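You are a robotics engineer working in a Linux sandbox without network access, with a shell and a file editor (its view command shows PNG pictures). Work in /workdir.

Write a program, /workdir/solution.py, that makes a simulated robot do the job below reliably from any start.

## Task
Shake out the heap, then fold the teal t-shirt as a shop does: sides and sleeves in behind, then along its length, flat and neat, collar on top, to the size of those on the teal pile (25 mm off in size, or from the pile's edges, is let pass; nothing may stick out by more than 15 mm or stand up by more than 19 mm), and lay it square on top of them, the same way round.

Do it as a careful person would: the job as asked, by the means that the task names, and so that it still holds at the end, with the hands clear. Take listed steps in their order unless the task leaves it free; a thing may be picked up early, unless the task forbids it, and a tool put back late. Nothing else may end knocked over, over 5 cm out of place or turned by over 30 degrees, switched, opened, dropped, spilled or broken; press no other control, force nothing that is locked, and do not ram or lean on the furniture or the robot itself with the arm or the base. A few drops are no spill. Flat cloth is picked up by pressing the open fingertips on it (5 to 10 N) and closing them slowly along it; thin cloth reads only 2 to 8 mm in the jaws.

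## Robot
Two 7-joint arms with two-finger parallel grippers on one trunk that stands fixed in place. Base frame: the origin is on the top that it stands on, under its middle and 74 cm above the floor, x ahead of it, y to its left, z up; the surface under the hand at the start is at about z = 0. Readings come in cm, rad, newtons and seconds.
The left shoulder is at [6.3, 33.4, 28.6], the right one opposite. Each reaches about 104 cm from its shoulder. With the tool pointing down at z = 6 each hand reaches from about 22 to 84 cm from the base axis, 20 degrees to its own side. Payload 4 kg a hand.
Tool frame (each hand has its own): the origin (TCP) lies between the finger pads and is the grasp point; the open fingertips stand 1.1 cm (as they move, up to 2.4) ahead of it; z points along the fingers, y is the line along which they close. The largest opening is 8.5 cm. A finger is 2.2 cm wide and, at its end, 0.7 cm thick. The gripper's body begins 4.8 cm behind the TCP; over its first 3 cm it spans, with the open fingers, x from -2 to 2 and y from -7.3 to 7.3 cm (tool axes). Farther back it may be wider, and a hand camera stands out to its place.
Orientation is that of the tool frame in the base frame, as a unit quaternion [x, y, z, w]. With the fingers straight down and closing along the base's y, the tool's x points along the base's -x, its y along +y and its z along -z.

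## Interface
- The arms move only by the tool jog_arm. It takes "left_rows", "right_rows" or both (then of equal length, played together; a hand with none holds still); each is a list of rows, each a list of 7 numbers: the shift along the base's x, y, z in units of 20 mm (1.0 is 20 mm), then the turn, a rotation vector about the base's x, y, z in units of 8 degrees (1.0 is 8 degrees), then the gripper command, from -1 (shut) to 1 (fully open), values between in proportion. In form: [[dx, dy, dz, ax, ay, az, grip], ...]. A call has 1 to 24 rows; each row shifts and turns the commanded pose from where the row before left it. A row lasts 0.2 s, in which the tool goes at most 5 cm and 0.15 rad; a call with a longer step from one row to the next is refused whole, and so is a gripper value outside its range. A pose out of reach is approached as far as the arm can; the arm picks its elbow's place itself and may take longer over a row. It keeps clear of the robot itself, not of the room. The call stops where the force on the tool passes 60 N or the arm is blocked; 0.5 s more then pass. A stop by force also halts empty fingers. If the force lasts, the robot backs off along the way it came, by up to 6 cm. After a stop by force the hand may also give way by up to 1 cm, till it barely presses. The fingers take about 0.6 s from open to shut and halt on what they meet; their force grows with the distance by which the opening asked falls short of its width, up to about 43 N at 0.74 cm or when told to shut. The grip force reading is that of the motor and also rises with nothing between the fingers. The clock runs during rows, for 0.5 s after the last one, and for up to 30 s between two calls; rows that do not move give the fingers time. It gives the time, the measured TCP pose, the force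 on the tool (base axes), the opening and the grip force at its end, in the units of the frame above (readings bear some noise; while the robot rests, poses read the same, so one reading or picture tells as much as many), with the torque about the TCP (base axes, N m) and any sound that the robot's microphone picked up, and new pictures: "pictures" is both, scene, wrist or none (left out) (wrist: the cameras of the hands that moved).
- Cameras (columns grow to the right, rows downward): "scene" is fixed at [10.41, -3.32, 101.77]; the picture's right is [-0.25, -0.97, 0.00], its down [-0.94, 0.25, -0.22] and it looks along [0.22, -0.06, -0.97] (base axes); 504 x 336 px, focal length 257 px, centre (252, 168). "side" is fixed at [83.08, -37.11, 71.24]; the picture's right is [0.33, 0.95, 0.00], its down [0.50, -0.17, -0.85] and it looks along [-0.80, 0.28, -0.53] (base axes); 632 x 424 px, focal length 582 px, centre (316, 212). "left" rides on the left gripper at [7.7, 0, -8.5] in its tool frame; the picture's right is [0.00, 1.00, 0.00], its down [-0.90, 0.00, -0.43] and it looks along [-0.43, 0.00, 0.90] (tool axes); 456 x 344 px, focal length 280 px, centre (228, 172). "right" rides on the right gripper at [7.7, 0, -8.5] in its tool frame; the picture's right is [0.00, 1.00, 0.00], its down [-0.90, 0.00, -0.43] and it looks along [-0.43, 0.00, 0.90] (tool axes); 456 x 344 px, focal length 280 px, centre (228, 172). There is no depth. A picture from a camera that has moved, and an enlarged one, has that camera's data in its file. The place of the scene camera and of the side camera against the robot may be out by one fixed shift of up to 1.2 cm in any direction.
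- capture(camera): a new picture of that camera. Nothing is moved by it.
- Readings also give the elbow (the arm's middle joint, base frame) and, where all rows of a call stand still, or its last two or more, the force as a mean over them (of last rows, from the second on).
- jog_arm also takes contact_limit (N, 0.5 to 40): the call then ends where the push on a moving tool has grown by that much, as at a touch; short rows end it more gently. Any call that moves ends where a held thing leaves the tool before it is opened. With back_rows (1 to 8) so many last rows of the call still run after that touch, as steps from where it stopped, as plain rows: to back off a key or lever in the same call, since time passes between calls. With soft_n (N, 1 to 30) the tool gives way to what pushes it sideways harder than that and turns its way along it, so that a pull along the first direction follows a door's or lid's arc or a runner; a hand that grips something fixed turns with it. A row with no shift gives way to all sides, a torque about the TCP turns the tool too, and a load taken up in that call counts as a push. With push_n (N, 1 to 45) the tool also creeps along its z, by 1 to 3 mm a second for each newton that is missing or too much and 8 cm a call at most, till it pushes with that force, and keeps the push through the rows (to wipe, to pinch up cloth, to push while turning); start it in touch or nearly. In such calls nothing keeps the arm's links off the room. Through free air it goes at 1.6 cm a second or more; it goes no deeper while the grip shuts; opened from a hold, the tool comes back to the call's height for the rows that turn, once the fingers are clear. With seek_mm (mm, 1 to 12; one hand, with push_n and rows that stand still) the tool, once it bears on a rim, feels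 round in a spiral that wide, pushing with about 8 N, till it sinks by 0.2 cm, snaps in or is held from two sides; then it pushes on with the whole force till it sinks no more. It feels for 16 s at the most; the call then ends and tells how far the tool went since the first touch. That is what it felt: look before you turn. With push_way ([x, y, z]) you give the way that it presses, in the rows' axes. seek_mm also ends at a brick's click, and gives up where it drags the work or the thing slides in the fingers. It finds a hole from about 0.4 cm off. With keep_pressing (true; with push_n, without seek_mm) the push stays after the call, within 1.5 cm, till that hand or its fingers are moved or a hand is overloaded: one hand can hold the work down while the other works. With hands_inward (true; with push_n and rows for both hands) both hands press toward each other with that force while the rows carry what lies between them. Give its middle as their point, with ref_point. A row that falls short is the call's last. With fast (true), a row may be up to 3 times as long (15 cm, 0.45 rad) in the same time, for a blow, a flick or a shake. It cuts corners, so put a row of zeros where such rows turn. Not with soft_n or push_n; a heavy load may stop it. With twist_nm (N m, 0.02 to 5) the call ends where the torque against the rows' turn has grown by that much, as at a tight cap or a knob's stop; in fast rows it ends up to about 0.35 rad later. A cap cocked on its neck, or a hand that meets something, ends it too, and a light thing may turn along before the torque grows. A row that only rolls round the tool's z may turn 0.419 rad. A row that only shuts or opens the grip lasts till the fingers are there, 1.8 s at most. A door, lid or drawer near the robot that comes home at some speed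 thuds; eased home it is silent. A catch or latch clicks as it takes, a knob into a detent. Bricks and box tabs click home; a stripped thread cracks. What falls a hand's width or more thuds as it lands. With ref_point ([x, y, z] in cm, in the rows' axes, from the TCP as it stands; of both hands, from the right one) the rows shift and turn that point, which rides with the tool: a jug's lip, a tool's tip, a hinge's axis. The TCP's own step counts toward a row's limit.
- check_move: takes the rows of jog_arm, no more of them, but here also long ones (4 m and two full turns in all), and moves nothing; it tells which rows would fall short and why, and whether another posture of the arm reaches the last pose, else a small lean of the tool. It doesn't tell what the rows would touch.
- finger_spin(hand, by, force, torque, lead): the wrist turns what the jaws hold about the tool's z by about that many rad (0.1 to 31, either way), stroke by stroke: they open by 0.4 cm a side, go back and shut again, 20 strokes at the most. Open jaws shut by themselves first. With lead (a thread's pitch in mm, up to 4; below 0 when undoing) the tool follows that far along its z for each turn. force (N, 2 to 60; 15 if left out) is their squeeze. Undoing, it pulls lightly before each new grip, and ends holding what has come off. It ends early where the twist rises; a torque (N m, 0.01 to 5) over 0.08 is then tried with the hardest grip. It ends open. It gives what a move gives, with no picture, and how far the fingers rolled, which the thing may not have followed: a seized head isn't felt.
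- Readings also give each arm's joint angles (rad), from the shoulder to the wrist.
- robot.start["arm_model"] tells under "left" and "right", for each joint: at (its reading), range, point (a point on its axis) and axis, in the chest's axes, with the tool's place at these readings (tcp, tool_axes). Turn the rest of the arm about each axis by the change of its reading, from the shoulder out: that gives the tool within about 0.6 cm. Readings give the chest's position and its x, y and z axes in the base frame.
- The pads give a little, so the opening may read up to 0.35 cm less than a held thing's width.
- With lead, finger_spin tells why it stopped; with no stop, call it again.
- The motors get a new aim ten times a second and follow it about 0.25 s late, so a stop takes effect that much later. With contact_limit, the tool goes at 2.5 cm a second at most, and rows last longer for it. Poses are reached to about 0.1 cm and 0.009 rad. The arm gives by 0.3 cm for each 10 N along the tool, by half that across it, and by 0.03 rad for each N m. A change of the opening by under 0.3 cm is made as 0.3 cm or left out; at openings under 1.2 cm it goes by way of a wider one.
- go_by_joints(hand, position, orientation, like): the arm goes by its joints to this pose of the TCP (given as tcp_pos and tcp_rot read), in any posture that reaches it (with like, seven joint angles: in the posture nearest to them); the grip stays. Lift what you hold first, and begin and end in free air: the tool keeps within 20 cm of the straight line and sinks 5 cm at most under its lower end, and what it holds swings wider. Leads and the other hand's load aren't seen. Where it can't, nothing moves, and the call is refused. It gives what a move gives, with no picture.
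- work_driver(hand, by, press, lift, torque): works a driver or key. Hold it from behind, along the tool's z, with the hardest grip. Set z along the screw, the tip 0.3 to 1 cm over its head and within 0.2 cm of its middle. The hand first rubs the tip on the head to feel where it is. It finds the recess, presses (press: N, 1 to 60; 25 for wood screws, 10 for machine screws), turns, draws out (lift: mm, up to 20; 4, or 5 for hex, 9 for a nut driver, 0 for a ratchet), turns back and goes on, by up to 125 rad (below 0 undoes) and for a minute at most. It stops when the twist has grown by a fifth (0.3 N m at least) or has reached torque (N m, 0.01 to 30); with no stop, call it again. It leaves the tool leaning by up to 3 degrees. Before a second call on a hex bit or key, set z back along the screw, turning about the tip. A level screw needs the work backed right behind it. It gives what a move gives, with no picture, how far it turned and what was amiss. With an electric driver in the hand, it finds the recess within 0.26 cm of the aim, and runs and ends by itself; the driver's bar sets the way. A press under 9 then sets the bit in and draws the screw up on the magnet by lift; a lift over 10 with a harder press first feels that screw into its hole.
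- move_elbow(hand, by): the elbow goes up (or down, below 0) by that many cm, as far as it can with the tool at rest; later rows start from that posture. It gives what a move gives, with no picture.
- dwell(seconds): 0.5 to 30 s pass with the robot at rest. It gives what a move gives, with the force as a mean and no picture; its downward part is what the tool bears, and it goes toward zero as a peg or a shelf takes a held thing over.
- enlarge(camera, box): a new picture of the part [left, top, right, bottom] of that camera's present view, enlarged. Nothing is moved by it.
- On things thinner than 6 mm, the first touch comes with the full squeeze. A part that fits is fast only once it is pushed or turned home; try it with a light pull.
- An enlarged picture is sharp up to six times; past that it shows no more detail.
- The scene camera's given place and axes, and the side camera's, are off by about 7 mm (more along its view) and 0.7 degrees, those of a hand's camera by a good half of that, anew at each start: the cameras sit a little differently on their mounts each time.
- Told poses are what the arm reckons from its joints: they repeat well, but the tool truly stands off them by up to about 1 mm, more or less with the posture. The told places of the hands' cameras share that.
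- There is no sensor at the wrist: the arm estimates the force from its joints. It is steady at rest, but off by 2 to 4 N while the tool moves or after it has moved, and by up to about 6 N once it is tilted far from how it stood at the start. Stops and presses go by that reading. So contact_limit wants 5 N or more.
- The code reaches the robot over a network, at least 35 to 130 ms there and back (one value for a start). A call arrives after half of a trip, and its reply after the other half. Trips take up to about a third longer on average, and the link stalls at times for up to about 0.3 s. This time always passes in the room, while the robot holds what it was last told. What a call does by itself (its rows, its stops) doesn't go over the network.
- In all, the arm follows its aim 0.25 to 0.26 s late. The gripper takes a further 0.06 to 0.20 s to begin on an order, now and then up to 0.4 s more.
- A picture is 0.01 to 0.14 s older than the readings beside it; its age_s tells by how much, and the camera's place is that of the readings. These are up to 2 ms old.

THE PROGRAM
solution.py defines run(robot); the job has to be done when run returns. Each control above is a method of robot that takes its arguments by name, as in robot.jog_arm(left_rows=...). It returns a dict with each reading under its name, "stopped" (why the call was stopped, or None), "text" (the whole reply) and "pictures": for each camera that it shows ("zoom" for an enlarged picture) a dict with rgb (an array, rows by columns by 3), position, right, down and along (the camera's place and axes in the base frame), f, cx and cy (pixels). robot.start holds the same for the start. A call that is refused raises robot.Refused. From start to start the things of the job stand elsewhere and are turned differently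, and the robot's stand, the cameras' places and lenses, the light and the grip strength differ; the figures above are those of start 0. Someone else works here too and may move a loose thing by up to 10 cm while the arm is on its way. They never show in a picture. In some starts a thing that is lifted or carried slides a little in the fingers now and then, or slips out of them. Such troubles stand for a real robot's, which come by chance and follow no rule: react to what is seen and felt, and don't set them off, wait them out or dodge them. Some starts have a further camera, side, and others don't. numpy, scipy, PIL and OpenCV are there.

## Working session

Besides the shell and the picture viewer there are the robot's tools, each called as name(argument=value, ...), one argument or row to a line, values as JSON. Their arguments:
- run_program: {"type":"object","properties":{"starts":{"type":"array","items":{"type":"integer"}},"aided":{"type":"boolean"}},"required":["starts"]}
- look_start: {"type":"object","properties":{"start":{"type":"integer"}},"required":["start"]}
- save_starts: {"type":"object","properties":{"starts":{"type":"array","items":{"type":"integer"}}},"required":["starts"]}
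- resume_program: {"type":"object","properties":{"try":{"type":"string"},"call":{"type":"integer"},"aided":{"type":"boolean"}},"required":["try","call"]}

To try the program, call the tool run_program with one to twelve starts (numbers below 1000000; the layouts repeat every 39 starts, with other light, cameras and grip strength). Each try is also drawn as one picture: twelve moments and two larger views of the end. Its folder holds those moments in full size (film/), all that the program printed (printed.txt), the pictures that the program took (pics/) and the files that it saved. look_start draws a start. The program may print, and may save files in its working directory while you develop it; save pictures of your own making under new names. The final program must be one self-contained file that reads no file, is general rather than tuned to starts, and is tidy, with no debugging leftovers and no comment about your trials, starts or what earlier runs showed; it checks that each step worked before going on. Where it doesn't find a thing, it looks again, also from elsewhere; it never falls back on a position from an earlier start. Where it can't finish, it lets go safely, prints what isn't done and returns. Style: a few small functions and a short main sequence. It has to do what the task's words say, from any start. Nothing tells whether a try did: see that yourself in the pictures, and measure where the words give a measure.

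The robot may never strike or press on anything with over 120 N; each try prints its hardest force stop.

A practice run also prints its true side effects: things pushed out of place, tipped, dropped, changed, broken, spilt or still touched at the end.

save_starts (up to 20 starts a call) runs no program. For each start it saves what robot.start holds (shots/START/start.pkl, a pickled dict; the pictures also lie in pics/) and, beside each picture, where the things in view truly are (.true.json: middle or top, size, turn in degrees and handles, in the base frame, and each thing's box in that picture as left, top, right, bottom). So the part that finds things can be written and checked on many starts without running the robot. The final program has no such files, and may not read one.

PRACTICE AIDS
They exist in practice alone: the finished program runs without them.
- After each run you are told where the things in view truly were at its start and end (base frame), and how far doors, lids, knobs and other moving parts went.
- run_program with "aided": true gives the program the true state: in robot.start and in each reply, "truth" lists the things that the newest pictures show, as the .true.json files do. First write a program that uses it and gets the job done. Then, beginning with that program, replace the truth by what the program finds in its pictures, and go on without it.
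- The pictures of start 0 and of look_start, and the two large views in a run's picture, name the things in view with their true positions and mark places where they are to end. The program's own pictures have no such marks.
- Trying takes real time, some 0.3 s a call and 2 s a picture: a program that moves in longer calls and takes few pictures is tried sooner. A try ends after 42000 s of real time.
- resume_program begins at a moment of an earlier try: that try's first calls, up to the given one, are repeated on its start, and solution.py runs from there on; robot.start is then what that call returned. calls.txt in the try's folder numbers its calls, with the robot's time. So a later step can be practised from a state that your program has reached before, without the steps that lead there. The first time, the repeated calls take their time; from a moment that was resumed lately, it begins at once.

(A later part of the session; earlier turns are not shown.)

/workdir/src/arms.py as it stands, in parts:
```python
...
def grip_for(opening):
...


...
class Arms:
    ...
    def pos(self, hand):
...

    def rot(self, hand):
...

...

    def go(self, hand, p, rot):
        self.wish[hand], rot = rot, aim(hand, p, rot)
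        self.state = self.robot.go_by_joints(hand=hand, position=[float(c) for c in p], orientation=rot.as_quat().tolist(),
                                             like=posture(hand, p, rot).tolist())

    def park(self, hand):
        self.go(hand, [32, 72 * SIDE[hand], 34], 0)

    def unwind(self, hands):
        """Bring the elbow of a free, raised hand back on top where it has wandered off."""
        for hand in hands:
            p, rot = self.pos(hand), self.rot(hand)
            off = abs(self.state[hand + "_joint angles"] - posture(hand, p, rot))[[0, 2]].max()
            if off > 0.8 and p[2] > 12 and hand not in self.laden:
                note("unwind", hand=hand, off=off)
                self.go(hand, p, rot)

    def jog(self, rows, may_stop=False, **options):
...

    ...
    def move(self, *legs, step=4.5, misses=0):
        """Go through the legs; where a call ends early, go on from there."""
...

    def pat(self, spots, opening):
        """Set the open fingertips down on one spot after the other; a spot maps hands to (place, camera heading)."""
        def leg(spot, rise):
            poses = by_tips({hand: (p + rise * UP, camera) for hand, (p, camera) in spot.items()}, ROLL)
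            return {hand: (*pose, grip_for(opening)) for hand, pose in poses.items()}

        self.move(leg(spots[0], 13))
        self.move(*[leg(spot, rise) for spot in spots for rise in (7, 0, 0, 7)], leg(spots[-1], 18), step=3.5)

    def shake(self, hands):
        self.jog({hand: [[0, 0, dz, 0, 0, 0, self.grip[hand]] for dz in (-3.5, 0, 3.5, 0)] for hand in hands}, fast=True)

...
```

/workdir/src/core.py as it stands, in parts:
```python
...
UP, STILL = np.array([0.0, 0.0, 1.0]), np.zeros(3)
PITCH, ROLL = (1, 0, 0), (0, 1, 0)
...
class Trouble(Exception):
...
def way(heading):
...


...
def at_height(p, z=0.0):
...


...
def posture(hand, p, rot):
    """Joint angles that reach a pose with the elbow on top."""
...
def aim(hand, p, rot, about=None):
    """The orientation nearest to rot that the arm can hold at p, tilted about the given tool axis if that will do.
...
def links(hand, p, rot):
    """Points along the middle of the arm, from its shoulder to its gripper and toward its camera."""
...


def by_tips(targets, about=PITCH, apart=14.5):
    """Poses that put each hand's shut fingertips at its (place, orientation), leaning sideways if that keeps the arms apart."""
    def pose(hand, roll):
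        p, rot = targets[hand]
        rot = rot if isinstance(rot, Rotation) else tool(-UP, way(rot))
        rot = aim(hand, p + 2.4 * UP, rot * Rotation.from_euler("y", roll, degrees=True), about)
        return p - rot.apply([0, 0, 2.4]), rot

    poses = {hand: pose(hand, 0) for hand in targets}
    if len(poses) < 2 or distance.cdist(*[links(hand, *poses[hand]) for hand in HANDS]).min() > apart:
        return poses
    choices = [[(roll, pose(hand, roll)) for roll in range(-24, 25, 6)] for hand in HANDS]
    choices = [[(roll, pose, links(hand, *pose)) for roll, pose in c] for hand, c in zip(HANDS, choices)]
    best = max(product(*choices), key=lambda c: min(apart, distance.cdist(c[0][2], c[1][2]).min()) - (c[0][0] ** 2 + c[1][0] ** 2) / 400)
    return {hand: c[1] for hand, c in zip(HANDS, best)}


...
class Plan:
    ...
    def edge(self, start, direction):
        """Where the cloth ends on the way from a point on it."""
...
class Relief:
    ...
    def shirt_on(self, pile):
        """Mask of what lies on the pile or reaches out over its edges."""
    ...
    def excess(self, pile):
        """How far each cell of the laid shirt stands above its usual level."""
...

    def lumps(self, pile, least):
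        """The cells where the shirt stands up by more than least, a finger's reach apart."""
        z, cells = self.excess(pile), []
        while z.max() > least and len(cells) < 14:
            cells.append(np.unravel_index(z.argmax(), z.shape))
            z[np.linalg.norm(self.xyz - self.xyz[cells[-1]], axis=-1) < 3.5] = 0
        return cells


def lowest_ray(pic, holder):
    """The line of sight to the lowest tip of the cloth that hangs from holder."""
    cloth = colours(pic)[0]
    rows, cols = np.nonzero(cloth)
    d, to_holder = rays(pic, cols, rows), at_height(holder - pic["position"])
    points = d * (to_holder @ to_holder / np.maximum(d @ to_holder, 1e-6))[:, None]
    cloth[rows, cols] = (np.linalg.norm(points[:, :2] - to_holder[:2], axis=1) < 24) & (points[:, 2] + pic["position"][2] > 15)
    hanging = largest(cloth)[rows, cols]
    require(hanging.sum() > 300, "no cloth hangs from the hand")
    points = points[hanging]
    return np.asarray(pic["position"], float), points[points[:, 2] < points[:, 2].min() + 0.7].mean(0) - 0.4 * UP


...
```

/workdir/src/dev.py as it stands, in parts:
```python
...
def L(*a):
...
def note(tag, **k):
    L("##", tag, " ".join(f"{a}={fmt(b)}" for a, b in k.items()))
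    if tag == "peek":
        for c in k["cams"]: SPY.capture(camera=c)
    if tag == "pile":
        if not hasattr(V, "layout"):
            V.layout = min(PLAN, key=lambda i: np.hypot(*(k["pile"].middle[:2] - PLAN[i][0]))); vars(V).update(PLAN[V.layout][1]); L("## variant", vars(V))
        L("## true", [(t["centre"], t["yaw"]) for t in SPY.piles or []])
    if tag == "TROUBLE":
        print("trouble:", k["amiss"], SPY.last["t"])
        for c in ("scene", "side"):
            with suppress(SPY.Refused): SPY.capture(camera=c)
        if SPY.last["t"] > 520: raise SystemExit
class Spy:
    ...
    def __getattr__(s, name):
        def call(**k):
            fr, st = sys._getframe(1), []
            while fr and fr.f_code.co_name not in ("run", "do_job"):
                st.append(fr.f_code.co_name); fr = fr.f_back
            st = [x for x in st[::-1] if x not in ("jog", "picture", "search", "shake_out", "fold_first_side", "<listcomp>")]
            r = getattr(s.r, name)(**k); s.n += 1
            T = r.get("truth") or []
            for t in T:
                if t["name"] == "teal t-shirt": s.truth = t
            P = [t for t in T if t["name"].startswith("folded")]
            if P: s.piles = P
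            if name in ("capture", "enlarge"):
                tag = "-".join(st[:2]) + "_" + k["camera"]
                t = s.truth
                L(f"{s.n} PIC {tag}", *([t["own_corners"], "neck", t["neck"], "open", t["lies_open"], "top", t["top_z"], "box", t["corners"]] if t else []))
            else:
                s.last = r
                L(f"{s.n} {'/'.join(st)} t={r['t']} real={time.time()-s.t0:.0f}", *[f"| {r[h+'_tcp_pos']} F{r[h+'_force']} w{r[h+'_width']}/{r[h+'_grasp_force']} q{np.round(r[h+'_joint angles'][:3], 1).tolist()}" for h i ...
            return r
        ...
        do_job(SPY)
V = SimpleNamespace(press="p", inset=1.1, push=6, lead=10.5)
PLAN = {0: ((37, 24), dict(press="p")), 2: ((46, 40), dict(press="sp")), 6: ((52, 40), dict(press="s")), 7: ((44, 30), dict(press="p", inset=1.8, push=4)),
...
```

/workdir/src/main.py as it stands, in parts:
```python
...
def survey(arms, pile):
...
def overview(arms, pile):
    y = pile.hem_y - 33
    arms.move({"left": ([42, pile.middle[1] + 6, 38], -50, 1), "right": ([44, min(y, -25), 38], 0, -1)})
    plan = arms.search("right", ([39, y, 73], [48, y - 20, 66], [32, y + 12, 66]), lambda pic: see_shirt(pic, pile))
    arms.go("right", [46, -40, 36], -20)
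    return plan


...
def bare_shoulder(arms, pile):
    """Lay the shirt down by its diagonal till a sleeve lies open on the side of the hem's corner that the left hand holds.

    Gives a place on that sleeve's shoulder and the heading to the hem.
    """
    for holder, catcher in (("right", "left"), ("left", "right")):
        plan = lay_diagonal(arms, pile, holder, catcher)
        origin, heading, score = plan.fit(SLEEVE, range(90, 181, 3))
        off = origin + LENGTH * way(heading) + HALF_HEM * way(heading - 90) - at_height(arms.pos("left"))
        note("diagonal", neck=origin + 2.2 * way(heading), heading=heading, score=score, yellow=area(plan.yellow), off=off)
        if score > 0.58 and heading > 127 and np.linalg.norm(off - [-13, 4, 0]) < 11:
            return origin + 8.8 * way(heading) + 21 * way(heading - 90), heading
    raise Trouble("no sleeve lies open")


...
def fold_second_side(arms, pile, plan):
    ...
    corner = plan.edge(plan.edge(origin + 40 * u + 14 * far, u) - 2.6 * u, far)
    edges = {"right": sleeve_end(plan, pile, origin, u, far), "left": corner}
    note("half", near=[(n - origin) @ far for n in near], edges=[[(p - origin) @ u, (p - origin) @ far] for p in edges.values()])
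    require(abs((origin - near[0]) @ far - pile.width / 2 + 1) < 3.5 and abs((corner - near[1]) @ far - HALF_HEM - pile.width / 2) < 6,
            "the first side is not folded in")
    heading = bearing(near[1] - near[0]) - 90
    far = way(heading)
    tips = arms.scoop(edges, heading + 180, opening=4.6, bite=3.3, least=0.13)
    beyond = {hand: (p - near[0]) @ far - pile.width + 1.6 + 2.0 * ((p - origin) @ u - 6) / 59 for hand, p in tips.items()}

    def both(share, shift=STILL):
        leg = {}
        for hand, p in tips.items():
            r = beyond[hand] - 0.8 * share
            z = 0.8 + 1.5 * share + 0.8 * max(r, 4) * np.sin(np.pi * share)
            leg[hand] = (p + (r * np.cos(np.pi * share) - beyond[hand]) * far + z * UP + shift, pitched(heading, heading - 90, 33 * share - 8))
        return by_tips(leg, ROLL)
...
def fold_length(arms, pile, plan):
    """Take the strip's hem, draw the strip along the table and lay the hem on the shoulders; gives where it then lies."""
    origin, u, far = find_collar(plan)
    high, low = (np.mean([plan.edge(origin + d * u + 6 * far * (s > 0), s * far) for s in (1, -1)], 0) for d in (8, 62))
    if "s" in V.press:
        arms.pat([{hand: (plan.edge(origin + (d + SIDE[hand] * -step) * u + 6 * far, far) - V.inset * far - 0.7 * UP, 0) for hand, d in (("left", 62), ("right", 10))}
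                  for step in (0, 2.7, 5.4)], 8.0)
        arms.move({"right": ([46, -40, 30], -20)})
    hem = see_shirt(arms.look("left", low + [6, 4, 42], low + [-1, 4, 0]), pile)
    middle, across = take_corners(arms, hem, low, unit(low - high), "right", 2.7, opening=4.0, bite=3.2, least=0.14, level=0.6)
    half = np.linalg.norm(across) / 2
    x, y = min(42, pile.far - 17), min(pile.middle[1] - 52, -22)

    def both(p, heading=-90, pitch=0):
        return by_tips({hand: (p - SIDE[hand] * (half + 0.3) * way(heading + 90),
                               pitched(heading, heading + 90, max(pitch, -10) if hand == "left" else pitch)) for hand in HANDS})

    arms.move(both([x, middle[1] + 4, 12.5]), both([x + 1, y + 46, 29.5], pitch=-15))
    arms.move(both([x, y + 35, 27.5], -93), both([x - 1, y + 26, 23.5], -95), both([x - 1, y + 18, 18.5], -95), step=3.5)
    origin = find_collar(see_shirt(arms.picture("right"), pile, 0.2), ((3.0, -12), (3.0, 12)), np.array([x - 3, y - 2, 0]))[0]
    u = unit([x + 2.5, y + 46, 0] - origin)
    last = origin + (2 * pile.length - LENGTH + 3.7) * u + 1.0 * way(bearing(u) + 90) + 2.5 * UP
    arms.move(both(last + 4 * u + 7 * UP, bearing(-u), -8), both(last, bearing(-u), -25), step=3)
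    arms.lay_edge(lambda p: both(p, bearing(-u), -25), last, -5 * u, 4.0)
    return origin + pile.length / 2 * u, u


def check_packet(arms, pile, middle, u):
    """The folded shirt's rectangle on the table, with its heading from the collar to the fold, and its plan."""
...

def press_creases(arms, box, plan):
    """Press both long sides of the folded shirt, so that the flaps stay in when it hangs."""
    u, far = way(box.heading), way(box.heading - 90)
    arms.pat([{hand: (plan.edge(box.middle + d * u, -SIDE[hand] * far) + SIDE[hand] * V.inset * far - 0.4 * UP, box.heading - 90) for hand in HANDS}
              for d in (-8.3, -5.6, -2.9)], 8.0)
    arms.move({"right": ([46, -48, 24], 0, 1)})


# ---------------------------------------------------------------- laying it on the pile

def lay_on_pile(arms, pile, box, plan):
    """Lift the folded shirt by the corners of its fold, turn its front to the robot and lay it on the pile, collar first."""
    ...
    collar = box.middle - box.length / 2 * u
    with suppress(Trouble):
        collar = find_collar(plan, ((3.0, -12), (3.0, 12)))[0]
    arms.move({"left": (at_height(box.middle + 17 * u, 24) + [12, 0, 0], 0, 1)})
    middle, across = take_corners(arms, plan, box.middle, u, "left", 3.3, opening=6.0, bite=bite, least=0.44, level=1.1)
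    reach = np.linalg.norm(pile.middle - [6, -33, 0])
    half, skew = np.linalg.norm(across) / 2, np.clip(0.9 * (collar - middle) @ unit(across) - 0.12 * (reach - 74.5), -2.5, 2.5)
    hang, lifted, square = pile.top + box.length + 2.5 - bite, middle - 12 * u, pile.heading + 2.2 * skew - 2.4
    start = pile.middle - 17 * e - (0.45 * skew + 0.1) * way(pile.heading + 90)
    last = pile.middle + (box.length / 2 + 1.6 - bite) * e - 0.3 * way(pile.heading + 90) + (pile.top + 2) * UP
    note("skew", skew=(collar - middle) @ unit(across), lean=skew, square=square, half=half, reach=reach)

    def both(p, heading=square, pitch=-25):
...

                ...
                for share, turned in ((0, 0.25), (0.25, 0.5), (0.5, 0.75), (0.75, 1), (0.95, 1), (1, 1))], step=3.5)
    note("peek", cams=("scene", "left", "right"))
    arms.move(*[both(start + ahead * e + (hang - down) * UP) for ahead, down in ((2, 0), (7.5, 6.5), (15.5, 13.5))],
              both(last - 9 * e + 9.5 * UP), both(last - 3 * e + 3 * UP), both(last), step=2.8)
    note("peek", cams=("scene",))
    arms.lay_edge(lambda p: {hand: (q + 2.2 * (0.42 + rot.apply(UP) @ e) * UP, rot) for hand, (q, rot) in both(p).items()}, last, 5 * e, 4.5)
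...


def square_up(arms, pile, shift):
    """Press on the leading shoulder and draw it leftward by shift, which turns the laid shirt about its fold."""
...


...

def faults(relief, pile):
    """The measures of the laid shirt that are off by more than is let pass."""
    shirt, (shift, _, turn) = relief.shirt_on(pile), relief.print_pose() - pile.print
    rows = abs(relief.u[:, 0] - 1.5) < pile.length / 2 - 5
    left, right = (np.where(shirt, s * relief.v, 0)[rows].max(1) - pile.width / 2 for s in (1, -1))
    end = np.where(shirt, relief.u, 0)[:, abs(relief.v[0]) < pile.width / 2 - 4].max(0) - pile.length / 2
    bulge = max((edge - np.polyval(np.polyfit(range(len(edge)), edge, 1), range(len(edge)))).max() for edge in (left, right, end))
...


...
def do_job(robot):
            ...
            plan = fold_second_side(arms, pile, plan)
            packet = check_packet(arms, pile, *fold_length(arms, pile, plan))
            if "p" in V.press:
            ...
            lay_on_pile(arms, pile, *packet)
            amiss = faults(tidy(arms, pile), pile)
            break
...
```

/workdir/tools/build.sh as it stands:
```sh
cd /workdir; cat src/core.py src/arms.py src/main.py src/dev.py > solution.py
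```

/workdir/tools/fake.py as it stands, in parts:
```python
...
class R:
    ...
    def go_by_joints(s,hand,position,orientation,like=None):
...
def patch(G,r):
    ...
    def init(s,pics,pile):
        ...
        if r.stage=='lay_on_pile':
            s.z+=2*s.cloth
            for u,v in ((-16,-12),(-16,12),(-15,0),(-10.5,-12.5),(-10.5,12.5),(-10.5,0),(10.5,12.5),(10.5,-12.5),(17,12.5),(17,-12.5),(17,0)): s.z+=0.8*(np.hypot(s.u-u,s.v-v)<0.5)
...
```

```bash
cd /workdir; mkdir -p old/src23; cp src/core.py src/arms.py src/main.py src/dev.py old/src23/; python - <<'E'
import re
def sub(f,a,b):
    s=open(f).read(); assert s.count(a)==1,(f,a,s.count(a)); open(f,'w').write(s.replace(a,b))
def cut(f,a,b,new):
    s=open(f).read(); i=s.index(a); j=s.index(b,i); open(f,'w').write(s[:i]+new+s[j:])
A,M,D='src/arms.py','src/main.py','src/dev.py'
cut(A,'    def go(self','    def park','''    def go(self, hand, p, rot):
        """Go by the joints, which puts the elbow on top, or else straight."""
        self.wish[hand], aimed = rot, aim(hand, p, rot)
        try:
            self.state = self.robot.go_by_joints(hand=hand, position=[float(c) for c in p], orientation=aimed.as_quat().tolist(),
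                                                 like=posture(hand, p, aimed).tolist())
        except self.robot.Refused:
            note("REFUSED", hand=hand, p=p)
            self.move({hand: (p, rot)})

''')
sub(A,'off > 0.8 and','off > 0.55 and')
sub(M,'''38], 0, -1)})
    plan = arms.search''','''38], 0, -1)})
    arms.unwind(["left"])
    plan = arms.search''')
sub(M,'heading > 127 and np.linalg.norm(off - [-13, 4, 0]) < 11','110 < heading < 162 and np.linalg.norm(off - [-14, 0, 0]) < 15')
sub(M,'+ 1.6 + 2.0 * (','+ 1.6 + V.taper * (')
cut(M,'    if "s" in V.press','    hem = see_shirt','')
cut(M,'def press_creases','# ---------------------------------------------------------------- laying','')
cut(M,'            packet = check_packet','            amiss = faults','            lay_on_pile(arms, pile, *check_packet(arms, pile, *fold_length(arms, pile, plan)))\n')
sub(M,'pile.middle - 17 * e','pile.middle - 16.3 * e')
sub(M,'box.length / 2 + 1.6 - bite','box.length / 2 + 2.3 - bite')
sub(M,'''    note("peek", cams=("scene", "left", "right"))''','''    note("peek", cams=("scene",))''')
cut(M,'def square_up','def faults','''# ---------------------------------------------------------------- making it neat

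def square_up(arms, pile, relief, least):
    """Where the shoulders lie aside by more than least, press on the leading one and draw it to the pile's edge."""
    left, right = relief.overhang(pile)[:, abs(relief.u[:, 0] + 7.5) < 4.5].mean(1)
    shift, side, grip = np.clip(V.gain * (right - left) / 2, -3.5, 3.5), way(pile.heading + 90), grip_for(6.0)
    note("aside", left=left, right=right, shift=shift)
    if abs(right - left) / 2 > least:
        p = at_height(pile.middle - 6 * way(pile.heading) + (10.8 * np.sign(shift) - shift) * side, pile.top + 0.8)
        arms.move(*[by_tips({"left": (p + rise * UP, pile.heading - 90)}, ROLL, grip) for rise in (13, 6, 0)], step=3.5)
        still, draw = [0] * 6 + [grip], [*shift * side / 12, 0, 0, -np.degrees(shift / 24) / 48, grip]
        arms.jog({"left": [still] * 3 + [draw] * 6 + [still]}, may_stop=True, push_n=8, push_way=[0, 0, -1])
        arms.move({"left": (arms.pos("left") + 18 * UP,)})


def tuck_in(arms, pile, relief, least):
    """Push the sides in with the shut fingers where they reach out over the pile by more than least."""
    for s, overhang in zip((1, -1), relief.overhang(pile)):
        out, u, clear = s * way(pile.heading + 90), relief.u[:, 0], overhang.max() + 3
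        spots = [at_height(pile.middle + u[row] * way(pile.heading) + pile.width / 2 * out, pile.top)
                 for row in sorted(peaks(overhang * (abs(u - 1.5) < 15), u[:, None], least, 2.6))]
        strokes = [p + v * out + z * UP for p in spots for v, z in ((clear, -1), (1.6, 0.4), (0.7 - V.deep, 0.4), (0.7 - V.deep, 0.4), (clear, 0.4))]
        if strokes:
            note("tuck", side=s, at=[(p - pile.middle) @ way(pile.heading) for p in spots], most=overhang.max())
            strokes = [strokes[0] + 15 * UP, *strokes, strokes[-1] + 16 * UP]
            legs = [by_tips({"left": (p, pile.heading + V.camera)}, ROLL if not V.camera else PITCH, -1 if not V.camera else grip_for(1.5)) for p in strokes]
            arms.move(legs[0])
            arms.move(*legs[1:], step=2.5)


def pat_lumps(arms, pile, relief, least):
    """Press down what stands up by more than least, with the fingertips along the nearest edge."""
    cells = peaks(relief.excess(pile), relief.xyz, least, 3.5)
    note("lumps", lumps=[[relief.u[c], relief.v[c], relief.z[c]] for c in cells])
    if cells:
        order = sorted((abs(relief.u[c]) > 11, relief.u[c] + 3 * relief.v[c], c) for c in cells)
        arms.pat("left", [(at_height(relief.xyz[c], pile.top + 0.9), pile.heading - (0 if across else 90)) for across, _, c in order])


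def tidy(arms, pile):
    """Draw the laid shirt square, tuck its sides in and pat it flat; gives the last look at the pile."""
    relief = survey(arms, pile)
    note("did", what="lay", faults=faults(relief, pile))
    for mend, least in ((square_up, 0.6), (pat_lumps, 0.5), (square_up, 0.7), (tuck_in, 0.3), (pat_lumps, 0.55),
                        (tuck_in, 1.0), (pat_lumps, 0.9), (pat_lumps, 1.3)):
        before = arms.state
        with suppress(Trouble):
            mend(arms, pile, relief, least)
        if arms.state is not before:
            relief = survey(arms, pile)
            note("did", what=mend.__name__, faults=faults(relief, pile))
    return relief


''')
sub(M,'''    rows = abs(relief.u[:, 0] - 1.5) < pile.length / 2 - 5
    left, right = (np.where(shirt, s * relief.v, 0)[rows].max(1) - pile.width / 2 for s in (1, -1))
''','''    left, right = relief.overhang(pile)[:, abs(relief.u[:, 0] - 1.5) < pile.length / 2 - 5]
''')
C='src/core.py'
cut(C,'    def lumps(self','def lowest_ray','''    def overhang(self, pile):
        """How far the laid shirt reaches out over the pile's left and right edges, row by row."""
        return np.array([np.where(self.shirt_on(pile), s * self.v, 0).max(1) - pile.width / 2 for s in (1, -1)])


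def peaks(values, places, least, apart):
    """The cells of the highest values over least whose places lie so far apart."""
    values, cells = values.copy(), []
    while values.max() > least and len(cells) < 14:
        cells.append(np.unravel_index(values.argmax(), values.shape))
        values[np.linalg.norm(places - places[cells[-1]], axis=-1) < apart] = 0
    return cells


''')
sub(C,'def by_tips(targets, about=PITCH, apart=14.5):','def by_tips(targets, about=PITCH, *grip, apart=14.5):')
sub(C,'        return p - rot.apply([0, 0, 2.4]), rot\n','        return (p - rot.apply([0, 0, 2.4]), rot, *grip)\n')
sub(C,'links(hand, *poses[hand])','links(hand, *poses[hand][:2])'); sub(C,'links(hand, *pose))','links(hand, *pose[:2]))')
cut(A,'    def pat(self','    def shake','''    def pat(self, hand, spots):
        """Set the open fingertips down on one (place, camera heading) after the other."""
        def leg(spot, rise):
            return by_tips({hand: (spot[0] + rise * UP, spot[1])}, ROLL, grip_for(4.5))

        self.move(leg(spots[0], 13))
        self.move(*[leg(spot, rise) for spot in spots for rise in (7, 0, 0, 7)], leg(spots[-1], 18), step=3.5)

''')
s=open(D).read(); s=s[:s.index('V = SimpleNamespace')]
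s=s.replace('''            r = getattr(s.r, name)(**k); s.n += 1
''','''            if V.slip and name == "jog_arm" and k.get("fast") and "draw_over_edge" in st:
                s.shakes = getattr(s, "_k", 0)
                COUNT.append(1)
                if len(COUNT) == V.slip[0]:
                    L("## INJECT", V.slip); k = {V.slip[1] + "_rows": [[0] * 6 + [0]] * 3 + [[0] * 6 + [-1]] * 6}
            r = getattr(s.r, name)(**k); s.n += 1
''').replace('''                s.shakes = getattr(s, "_k", 0)\n''','').replace('SPY.last["t"] > 520','SPY.last["t"] > 330')
s+='''COUNT = []
V = SimpleNamespace(taper=2.0, gain=1.4, deep=1.5, camera=0, slip=None)
PLAN = {0: ((37, 24), dict(deep=1.5)), 2: ((46, 40), dict(deep=2.5)), 6: ((52, 40), dict(deep=0.7)), 25: ((43, 35), dict(deep=1.5, camera=-90)),
        7: ((44, 30), dict(deep=2.5, camera=-90)), 16: ((52, 30), dict(deep=1.5)),
        30: ((48, 30), dict(taper=3.4, deep=1.5)), 19: ((41, 40), dict(taper=3.4, deep=2.5)), 21: ((39, 20), dict(taper=3.4, deep=1.5, camera=-90)),
        11: ((51, 22), dict(taper=3.4, deep=0.7, slip=(1, "right"))), 20: ((47, 25), dict(taper=3.4, slip=(2, "left"))), 15: ((47, 35), dict(taper=3.4, deep=2.5, slip=(2, "right")))}
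'''
open(D,'w').write(s)
E
sed -i 's/            s.z+=2\*s.cloth$/            s.cloth|=(abs(s.u+3)<10)\&(s.v>-14.9)\&(s.v<16.6)|(abs(s.u-15)<2)\&(abs(s.v)<16); s.z=5.9*s.cloth/' tools/fake.py; cat tools/build.sh; sh tools/build.sh; time python tools/fake.py 0 2 6 25 7 16 30 19 21 11 20 15
```

```text
cd /workdir; cat src/core.py src/arms.py src/main.py src/dev.py > solution.py
Not done: the width is off by 2.7
start 0 time 479 lay_on_pile
    ('lay_on_pile', 'q2 left') (-0.35, [21.0, 34.0, 47.0])
Not done: the length is off by 2.6; the width is off by 2.6
start 2 time 486 lay_on_pile
    ('fold_second_side/lay_edge', 'table right') (0.67, [21.0, -38.0, 4.0])
Not done: the length is off by 2.6; the width is off by 2.6
start 6 time 474 lay_on_pile
    ('fold_second_side/lay_edge', 'table right') (0.67, [23.0, -38.0, 4.0])
Not done: the length is off by 2.7; the width is off by 2.7
start 25 time 483 lay_on_pile
Not done: the length is off by 2.6
start 7 time 487 lay_on_pile
Not done: the length is off by 2.6; the width is off by 2.5
start 16 time 476 lay_on_pile
Not done: the length is off by 2.6
start 30 time 478 lay_on_pile
Not done: the length is off by 2.6
start 19 time 486 lay_on_pile
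Not done: the length is off by 2.7; the width is off by 2.6
start 21 time 480 lay_on_pile
    ('fold_second_side/lay_edge', 'pole left') (1.71, [23.0, -7.0, 10.0])
Not done: the length is off by 2.7; the width is off by 2.5
start 11 time 469 lay_on_pile
Not done: the length is off by 2.5; the width is off by 2.6
start 20 time 477 lay_on_pile
Not done: the length is off by 2.6; the width is off by 2.6
start 15 time 486 lay_on_pile
real	1m2.058s
user	1m1.292s
sys	0m1.054s
```

```bash
cd /workdir; python - <<'E'
import numpy as np
G={}; exec(open('solution.py').read(),G)
for (px,py) in ((37,24),(41,40),(39,20),(52,40),(43,35),(44,30)):
  for cam,about in ((0,G['ROLL']),(-90,G['PITCH'])):
    out=[]
    for u in (-13,-7,5,16):
      for v in (18,13,-13,-18):
        p,r,g=G['by_tips']({'left':(np.array([px+u,py+v,4.]),cam)},about,-1)['left']; z=r.apply([0,0,1]); out.append(f"({np.degrees(np.arcsin(z[0])):.0f},{np.degrees(np.arcsin(z[1])):.0f})")
    print(px,py,cam,' '.join(out))
E
grep -E "tuck|aside" /tmp/dry/log.txt | cut -c1-150 | head -20
```

```text
37 24 0 (-12,0) (-15,0) (0,0) (0,0) (-3,0) (-3,0) (0,0) (0,0) (0,0) (0,0) (0,0) (0,0) (0,0) (0,0) (0,0) (0,0)
37 24 -90 (-12,-0) (-15,-0) (0,0) (0,0) (-3,-0) (-3,-0) (0,0) (0,0) (0,0) (0,0) (0,0) (0,0) (0,0) (0,0) (0,0) (0,0)
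41 40 0 (0,0) (0,0) (-6,0) (-3,0) (0,0) (0,0) (0,0) (0,0) (0,0) (0,0) (0,0) (0,0) (0,0) (0,0) (0,0) (0,0)
41 40 -90 (0,0) (0,0) (-6,-0) (-3,-0) (0,0) (0,0) (0,0) (0,0) (0,0) (0,0) (0,0) (0,0) (0,0) (0,0) (0,0) (0,0)
39 20 0 (-12,0) (-12,0) (0,0) (0,0) (0,0) (0,0) (0,0) (0,0) (0,0) (0,0) (0,0) (0,0) (0,0) (0,0) (0,0) (0,0)
39 20 -90 (-12,-0) (-12,-0) (0,0) (0,0) (0,0) (0,0) (0,0) (0,0) (0,0) (0,0) (0,0) (0,0) (0,0) (0,0) (0,0) (0,0)
52 40 0 (0,0) (0,0) (0,0) (0,0) (0,0) (0,0) (0,0) (0,0) (0,0) (0,0) (0,0) (0,0) (0,0) (0,0) (0,0) (0,0)
52 40 -90 (0,0) (0,0) (0,0) (0,0) (0,0) (0,0) (0,0) (0,0) (0,0) (0,0) (0,0) (0,0) (0,0) (0,0) (0,0) (0,0)
43 35 0 (0,0) (0,0) (0,0) (0,0) (0,0) (0,0) (0,0) (0,0) (0,0) (0,0) (0,0) (0,0) (0,0) (0,0) (0,0) (0,0)
43 35 -90 (0,0) (0,0) (0,0) (0,0) (0,0) (0,0) (0,0) (0,0) (0,0) (0,0) (0,0) (0,0) (0,0) (0,0) (0,0) (0,0)
44 30 0 (0,0) (0,0) (0,0) (0,0) (0,0) (0,0) (0,0) (0,0) (0,0) (0,0) (0,0) (0,0) (0,0) (0,0) (0,0) (0,0)
44 30 -90 (0,0) (0,0) (0,0) (0,0) (0,0) (0,0) (0,0) (0,0) (0,0) (0,0) (0,0) (0,0) (0,0) (0,0) (0,0) (0,0)
## aside left=1.99 right=0.59 shift=-0.98
## aside left=1.99 right=0.59 shift=-0.98
## tuck side=1.0 at=[-12.0, -9.3, -6.6, -3.9, -1.2, 1.5, 4.2, 6.9, 14.1] most=1.99
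182 tidy/tuck_in/move t=339.2 real=4 | [35.03, 53.658, 21.498] F[0.0, 0.0, 0.0] w0.4/30 q[-0.6, 0.2, 0.0] | [42.002, -25.002, 34.999] F[0.0, 0.0, 0.0]
183 tidy/tuck_in/move t=344.5 real=4 | [37.73, 53.702, 7.898] F[0.0, 0.0, 0.0] w0.4/30 q[-0.6, 0.5, 0.0] | [42.002, -25.002, 34.999] F[0.0, 0.0, 0.0] 
184 tidy/tuck_in/move t=349.8 real=4 | [45.884, 50.448, 7.898] F[0.0, 0.0, 0.0] w0.4/30 q[-0.4, 0.6, 0.0] | [42.002, -25.002, 34.999] F[0.0, 0.0, 0.0]
185 tidy/tuck_in/move t=355.1 real=4 | [51.302, 49.398, 7.898] F[0.0, 0.0, 0.0] w0.4/30 q[-0.3, 0.7, 0.0] | [42.002, -25.002, 34.999] F[0.0, 0.0, 0.0]
186 tidy/tuck_in/move t=360.4 real=4 | [61.13, 54.083, 10.183] F[0.0, 0.0, 0.0] w0.4/30 q[-0.4, 0.8, 0.0] | [42.002, -25.002, 34.999] F[0.0, 0.0, 0.0]
187 tidy/tuck_in/move t=362.1 real=4 | [61.13, 54.083, 23.899] F[0.0, 0.0, 0.0] w0.4/30 q[-0.4, 0.7, 0.0] | [42.002, -25.002, 34.999] F[0.0, 0.0, 0.0]
## tuck side=-1.0 at=[-12.3, -9.6, -6.9, -4.2, -1.5, 1.2, 3.9, 14.1] most=1.49
188 tidy/tuck_in/move t=364.8 real=4 | [35.346, 15.561, 21.501] F[0.0, 0.0, 0.0] w0.4/30 q[0.5, 0.2, 0.0] | [42.002, -25.002, 34.999] F[0.0, 0.0, 0.0]
189 tidy/tuck_in/move t=370.1 real=4 | [38.016, 17.702, 7.9] F[0.0, 0.0, 0.0] w0.4/30 q[0.4, 0.5, 0.0] | [42.002, -25.002, 34.999] F[0.0, 0.0, 0.0] w8
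190 tidy/tuck_in/move t=375.4 real=4 | [46.131, 17.184, 7.2] F[0.0, 0.0, 0.0] w0.4/30 q[0.4, 0.6, 0.0] | [42.002, -25.002, 34.999] F[0.0, 0.0, 0.0] w8
191 tidy/tuck_in/move t=380.7 real=4 | [51.458, 22.117, 7.9] F[0.0, 0.0, 0.0] w0.4/30 q[0.2, 0.7, 0.0] | [42.002, -25.002, 34.999] F[0.0, 0.0, 0.0] w8
192 tidy/tuck_in/move t=385.8 real=4 | [61.762, 15.998, 23.902] F[0.0, 0.0, 0.0] w0.4/30 q[0.3, 0.7, 0.0] | [42.002, -25.002, 34.999] F[0.0, 0.0, 0.0]
## did what=tuck_in faults=['the length is off by 2.6', 'the width is off by 2.6']
## tuck side=1.0 at=[-12.0, -9.3, -6.6, -3.9, -1.2, 1.5, 4.2, 6.9, 14.1] most=1.99
211 tidy/tuck_in/move t=438.1 real=5 | [35.03, 53.658, 21.498] F[0.0, 0.0, 0.0] w0.4/30 q[-0.6, 0.2, 0.0] | [42.002, -25.002, 34.999] F[0.0, 0.0, 0.0]
212 tidy/tuck_in/move t=443.4 real=5 | [37.73, 53.702, 7.898] F[0.0, 0.0, 0.0] w0.4/30 q[-0.6, 0.5, 0.0] | [42.002, -25.002, 34.999] F[0.0, 0.0, 0.0] 
213 tidy/tuck_in/move t=448.7 real=5 | [45.884, 50.448, 7.898] F[0.0, 0.0, 0.0] w0.4/30 q[-0.4, 0.6, 0.0] | [42.002, -25.002, 34.999] F[0.0, 0.0, 0.0]
```

run_program(
  starts=[234,236,240,241,245,249,250,253,254,255,259,264],
  aided=true,
)

```text
start 234: the program ran to its end; ended at 542 s after 219 calls; force stops 0; side effects: none; picture: runs/024_start234/film.png
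truly, at the start (base frame, cm): teal t-shirt middle [18.2, -11.7, 4.4], its own corners (two of the hem, then the upper outer ends) [[27.6, -12.3, 0.4], [16.8, -13.4, 0.2], [28.1, -0.2, 1.2], [24.0, -18.6, 0.1]], the middle of its top edge [7.7, -6.9, 0.4], 12% lying open; folded teal t-shirt middle [36.9, 24.4, 2.9], turned 90.0 degrees; folded teal t-shirt middle [35.1, 25.3, 0.9], turned 87.0 degrees
truly, at the end (base frame, cm): teal t-shirt middle [39.4, 24.5, 5.0], its own corners (two of the hem, then the upper outer ends) [[27.4, 18.1, 4.1], [27.4, 34.6, 4.6], [30.4, 29.1, 5.4], [30.2, 28.7, 6.0]], the middle of its top edge [21.6, 23.3, 4.1], 29% lying open
The shirt lies folded on the pile.

start 236: the program ran to its end; ended at 558 s after 224 calls; force stops 0; side effects: none; picture: runs/024_start236/film.png
truly, at the start (base frame, cm): teal t-shirt middle [21.3, 5.7, 4.4], its own corners (two of the hem, then the upper outer ends) [[30.7, 6.4, 0.4], [20.2, 3.8, 0.2], [29.5, 18.5, 1.2], [28.1, -0.4, 0.1]], the middle of its top edge [10.3, 9.0, 0.4], 12% lying open; folded teal t-shirt middle [46.4, 39.9, 2.9], turned 94.0 degrees; folded teal t-shirt middle [44.7, 40.2, 0.9], turned 91.0 degrees
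truly, at the end (base frame, cm): teal t-shirt middle [49.5, 40.3, 5.0], its own corners (two of the hem, then the upper outer ends) [[37.2, 30.9, 4.7], [35.3, 49.5, 4.1], [40.7, 38.7, 4.8], [39.8, 42.3, 5.3]], the middle of its top edge [31.5, 38.0, 4.1], 30% lying open
The shirt lies folded on the pile.

start 240: the program ran to its end; ended at 519 s after 212 calls; force stops 0; side effects: none; picture: runs/024_start240/film.png
truly, at the start (base frame, cm): teal t-shirt middle [25.0, 5.4, 4.4], its own corners (two of the hem, then the upper outer ends) [[34.4, 5.2, 0.4], [23.7, 3.6, 0.2], [34.3, 17.3, 1.2], [31.2, -1.3, 0.1]], the middle of its top edge [14.3, 9.6, 0.4], 12% lying open; folded teal t-shirt middle [52.2, 39.5, 2.9], turned 91.0 degrees; folded teal t-shirt middle [50.4, 40.1, 0.9], turned 89.0 degrees
truly, at the end (base frame, cm): teal t-shirt middle [54.5, 39.8, 5.0], its own corners (two of the hem, then the upper outer ends) [[41.0, 34.8, 4.1], [43.6, 49.5, 4.4], [46.7, 36.3, 4.6], [46.1, 46.2, 5.5]], the middle of its top edge [35.9, 39.8, 4.1], 29% lying open
Not done: the turn is off by 6.3

start 241: the program ran to its end; ended at 529 s after 212 calls; force stops 0; side effects: none; picture: runs/024_start241/film.png
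truly, at the start (base frame, cm): teal t-shirt middle [21.0, -4.1, 4.4], its own corners (two of the hem, then the upper outer ends) [[30.4, -3.1, 0.4], [19.9, -6.0, 0.2], [28.8, 8.9, 1.2], [27.9, -10.0, 0.1]], the middle of its top edge [9.8, -1.0, 0.4], 12% lying open; folded teal t-shirt middle [44.4, 30.3, 2.9], turned 96.0 degrees; folded teal t-shirt middle [42.8, 30.3, 0.9], turned 93.0 degrees
truly, at the end (base frame, cm): teal t-shirt middle [47.8, 30.2, 5.1], its own corners (two of the hem, then the upper outer ends) [[35.1, 22.3, 4.1], [34.4, 38.4, 4.2], [41.1, 27.1, 4.4], [37.4, 30.6, 5.3]], the middle of its top edge [29.4, 30.1, 4.1], 28% lying open
The shirt lies folded on the pile.

start 245: the program ran to its end; ended at 712 s after 316 calls; force stops 0; side effects: none; picture: runs/024_start245/film.png
truly, at the start (base frame, cm): teal t-shirt middle [57.7, -27.2, 4.4], its own corners (two of the hem, then the upper outer ends) [[57.0, -17.8, 0.3], [59.6, -28.2, 0.2], [45.2, -19.2, 1.2], [63.7, -20.3, 0.1]], the middle of its top edge [54.6, -38.1, 0.5], 12% lying open; folded teal t-shirt middle [50.7, 22.2, 2.9], turned 96.0 degrees; folded teal t-shirt middle [49.0, 22.2, 0.9], turned 93.0 degrees
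truly, at the end (base frame, cm): teal t-shirt middle [52.9, 23.2, 5.0], its own corners (two of the hem, then the upper outer ends) [[41.0, 14.2, 4.1], [39.7, 28.7, 4.1], [43.8, 20.3, 5.5], [43.6, 27.9, 6.1]], the middle of its top edge [34.4, 20.2, 4.1], 29% lying open
trouble: the cloth slipped from the fingers 112.1
trouble: no sleeve lies open 259.1
The shirt lies folded on the pile.

start 249: the program ran to its end; ended at 777 s after 329 calls; force stops 0; side effects: none; picture: runs/024_start249/film.png
truly, at the start (base frame, cm): teal t-shirt middle [26.1, 0.1, 4.4], its own corners (two of the hem, then the upper outer ends) [[35.4, 1.9, 0.4], [25.3, -1.9, 0.2], [32.9, 13.7, 1.2], [33.6, -5.2, 0.1]], the middle of its top edge [14.8, 2.2, 0.4], 12% lying open; folded teal t-shirt middle [47.2, 34.5, 2.9], turned 91.0 degrees; folded teal t-shirt middle [45.4, 35.1, 0.9], turned 89.0 degrees
truly, at the end (base frame, cm): teal t-shirt middle [50.7, 34.5, 5.1], its own corners (two of the hem, then the upper outer ends) [[39.6, 27.9, 4.1], [39.5, 44.8, 4.1], [41.2, 35.3, 4.1], [40.1, 37.2, 4.0]], the middle of its top edge [31.5, 35.5, 4.1], 29% lying open
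trouble: the cloth slipped from the fingers 163.8
trouble: no sleeve lies open 302.7
The shirt lies folded on the pile.

start 250: the program ran to its end; ended at 512 s after 208 calls; force stops 0; side effects: none; picture: runs/024_start250/film.png
truly, at the start (base frame, cm): teal t-shirt middle [31.6, -6.3, 4.4], its own corners (two of the hem, then the upper outer ends) [[41.0, -6.3, 0.3], [30.3, -8.2, 0.2], [40.5, 5.9, 1.2], [37.9, -12.8, 0.1]], the middle of its top edge [20.8, -2.3, 0.4], 12% lying open; folded teal t-shirt middle [52.2, 29.5, 2.9], turned 91.0 degrees; folded teal t-shirt middle [50.4, 30.1, 0.9], turned 89.0 degrees
truly, at the end (base frame, cm): teal t-shirt middle [54.6, 29.5, 5.0], its own corners (two of the hem, then the upper outer ends) [[42.3, 20.1, 4.1], [43.1, 42.1, 4.3], [46.0, 28.1, 5.3], [44.1, 32.5, 5.1]], the middle of its top edge [35.1, 29.7, 4.1], 31% lying open
The shirt lies folded on the pile.

start 253: the program ran to its end; ended at 551 s after 218 calls; force stops 0; side effects: none; picture: runs/024_start253/film.png
truly, at the start (base frame, cm): teal t-shirt middle [17.0, 4.4, 4.4], its own corners (two of the hem, then the upper outer ends) [[26.3, 2.4, 0.4], [15.5, 2.9, 0.2], [28.5, 14.4, 1.2], [21.8, -3.3, 0.1]], the middle of its top edge [7.4, 10.7, 0.4], 12% lying open; folded teal t-shirt middle [41.4, 40.4, 2.9], turned 93.0 degrees; folded teal t-shirt middle [39.7, 40.7, 0.9], turned 91.0 degrees
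truly, at the end (base frame, cm): teal t-shirt middle [43.4, 41.0, 5.0], its own corners (two of the hem, then the upper outer ends) [[32.2, 31.4, 4.2], [31.9, 51.6, 4.1], [34.5, 44.2, 4.2], [32.6, 39.1, 4.0]], the middle of its top edge [24.3, 41.7, 4.1], 31% lying open
Not done: the height is off by 2.0

start 254: the program ran to its end; ended at 677 s after 281 calls; force stops 0; side effects: none; picture: runs/024_start254/film.png
truly, at the start (base frame, cm): teal t-shirt middle [21.6, -11.3, 4.4], its own corners (two of the hem, then the upper outer ends) [[30.8, -13.4, 0.4], [20.0, -12.8, 0.2], [33.2, -1.5, 1.2], [26.3, -19.1, 0.1]], the middle of its top edge [12.0, -4.9, 0.4], 12% lying open; folded teal t-shirt middle [46.5, 25.2, 2.9], turned 91.0 degrees; folded teal t-shirt middle [44.7, 25.8, 0.9], turned 89.0 degrees
truly, at the end (base frame, cm): teal t-shirt middle [49.5, 24.5, 5.0], its own corners (two of the hem, then the upper outer ends) [[37.6, 17.6, 4.1], [39.0, 35.0, 4.6], [42.2, 20.9, 4.8], [38.8, 26.1, 4.7]], the middle of its top edge [30.8, 25.6, 4.1], 30% lying open
trouble: the cloth slipped from the fingers 170.7
The shirt lies folded on the pile.

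start 255: the program ran to its end; ended at 547 s after 225 calls; force stops 0; side effects: none; picture: runs/024_start255/film.png
truly, at the start (base frame, cm): teal t-shirt middle [22.0, -16.5, 4.4], its own corners (two of the hem, then the upper outer ends) [[31.3, -18.2, 0.4], [20.5, -18.1, 0.2], [33.1, -6.2, 1.2], [27.0, -24.1, 0.1]], the middle of its top edge [12.2, -10.5, 0.4], 12% lying open; folded teal t-shirt middle [39.0, 20.0, 2.9], turned 86.0 degrees; folded teal t-shirt middle [37.4, 21.4, 0.9], turned 83.0 degrees
truly, at the end (base frame, cm): teal t-shirt middle [41.8, 20.0, 5.0], its own corners (two of the hem, then the upper outer ends) [[29.7, 11.9, 4.1], [29.1, 30.5, 4.2], [30.2, 19.5, 4.6], [34.1, 22.3, 5.5]], the middle of its top edge [23.4, 21.1, 4.1], 29% lying open
Not done: the outline is off by 1.7

start 259: the program ran to its end; ended at 484 s after 193 calls; force stops 0; side effects: none; picture: runs/024_start259/film.png
truly, at the start (base frame, cm): teal t-shirt middle [48.2, -13.9, 4.4], its own corners (two of the hem, then the upper outer ends) [[49.0, -23.2, 0.3], [46.4, -12.8, 0.2], [60.7, -21.9, 1.2], [42.3, -20.7, 0.1]], the middle of its top edge [51.4, -2.9, 0.5], 12% lying open
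truly, at the end (base frame, cm): teal t-shirt middle [44.6, 35.0, 5.1], its own corners (two of the hem, then the upper outer ends) [[31.0, 31.3, 4.1], [31.1, 42.7, 4.5], [35.9, 31.1, 4.8], [36.6, 39.9, 5.8]], the middle of its top edge [27.7, 34.8, 4.1], 27% lying open
The shirt lies folded on the pile.

start 264: the program ran to its end; ended at 535 s after 214 calls; force stops 0; side effects: none; picture: runs/024_start264/film.png
truly, at the start (base frame, cm): teal t-shirt middle [28.5, -6.2, 4.4], its own corners (two of the hem, then the upper outer ends) [[37.6, -3.8, 0.4], [27.8, -8.3, 0.2], [34.3, 7.8, 1.2], [36.2, -11.0, 0.1]], the middle of its top edge [17.1, -4.9, 0.4], 12% lying open; folded teal t-shirt middle [48.3, 29.9, 2.9], turned 81.0 degrees; folded teal t-shirt middle [46.9, 31.1, 0.9], turned 79.0 degrees
truly, at the end (base frame, cm): teal t-shirt middle [50.8, 29.3, 5.0], its own corners (two of the hem, then the upper outer ends) [[38.5, 24.3, 4.1], [40.0, 42.8, 4.1], [40.0, 30.9, 4.9], [40.2, 31.6, 5.4]], the middle of its top edge [32.5, 31.1, 4.1], 30% lying open
The shirt lies folded on the pile.
```

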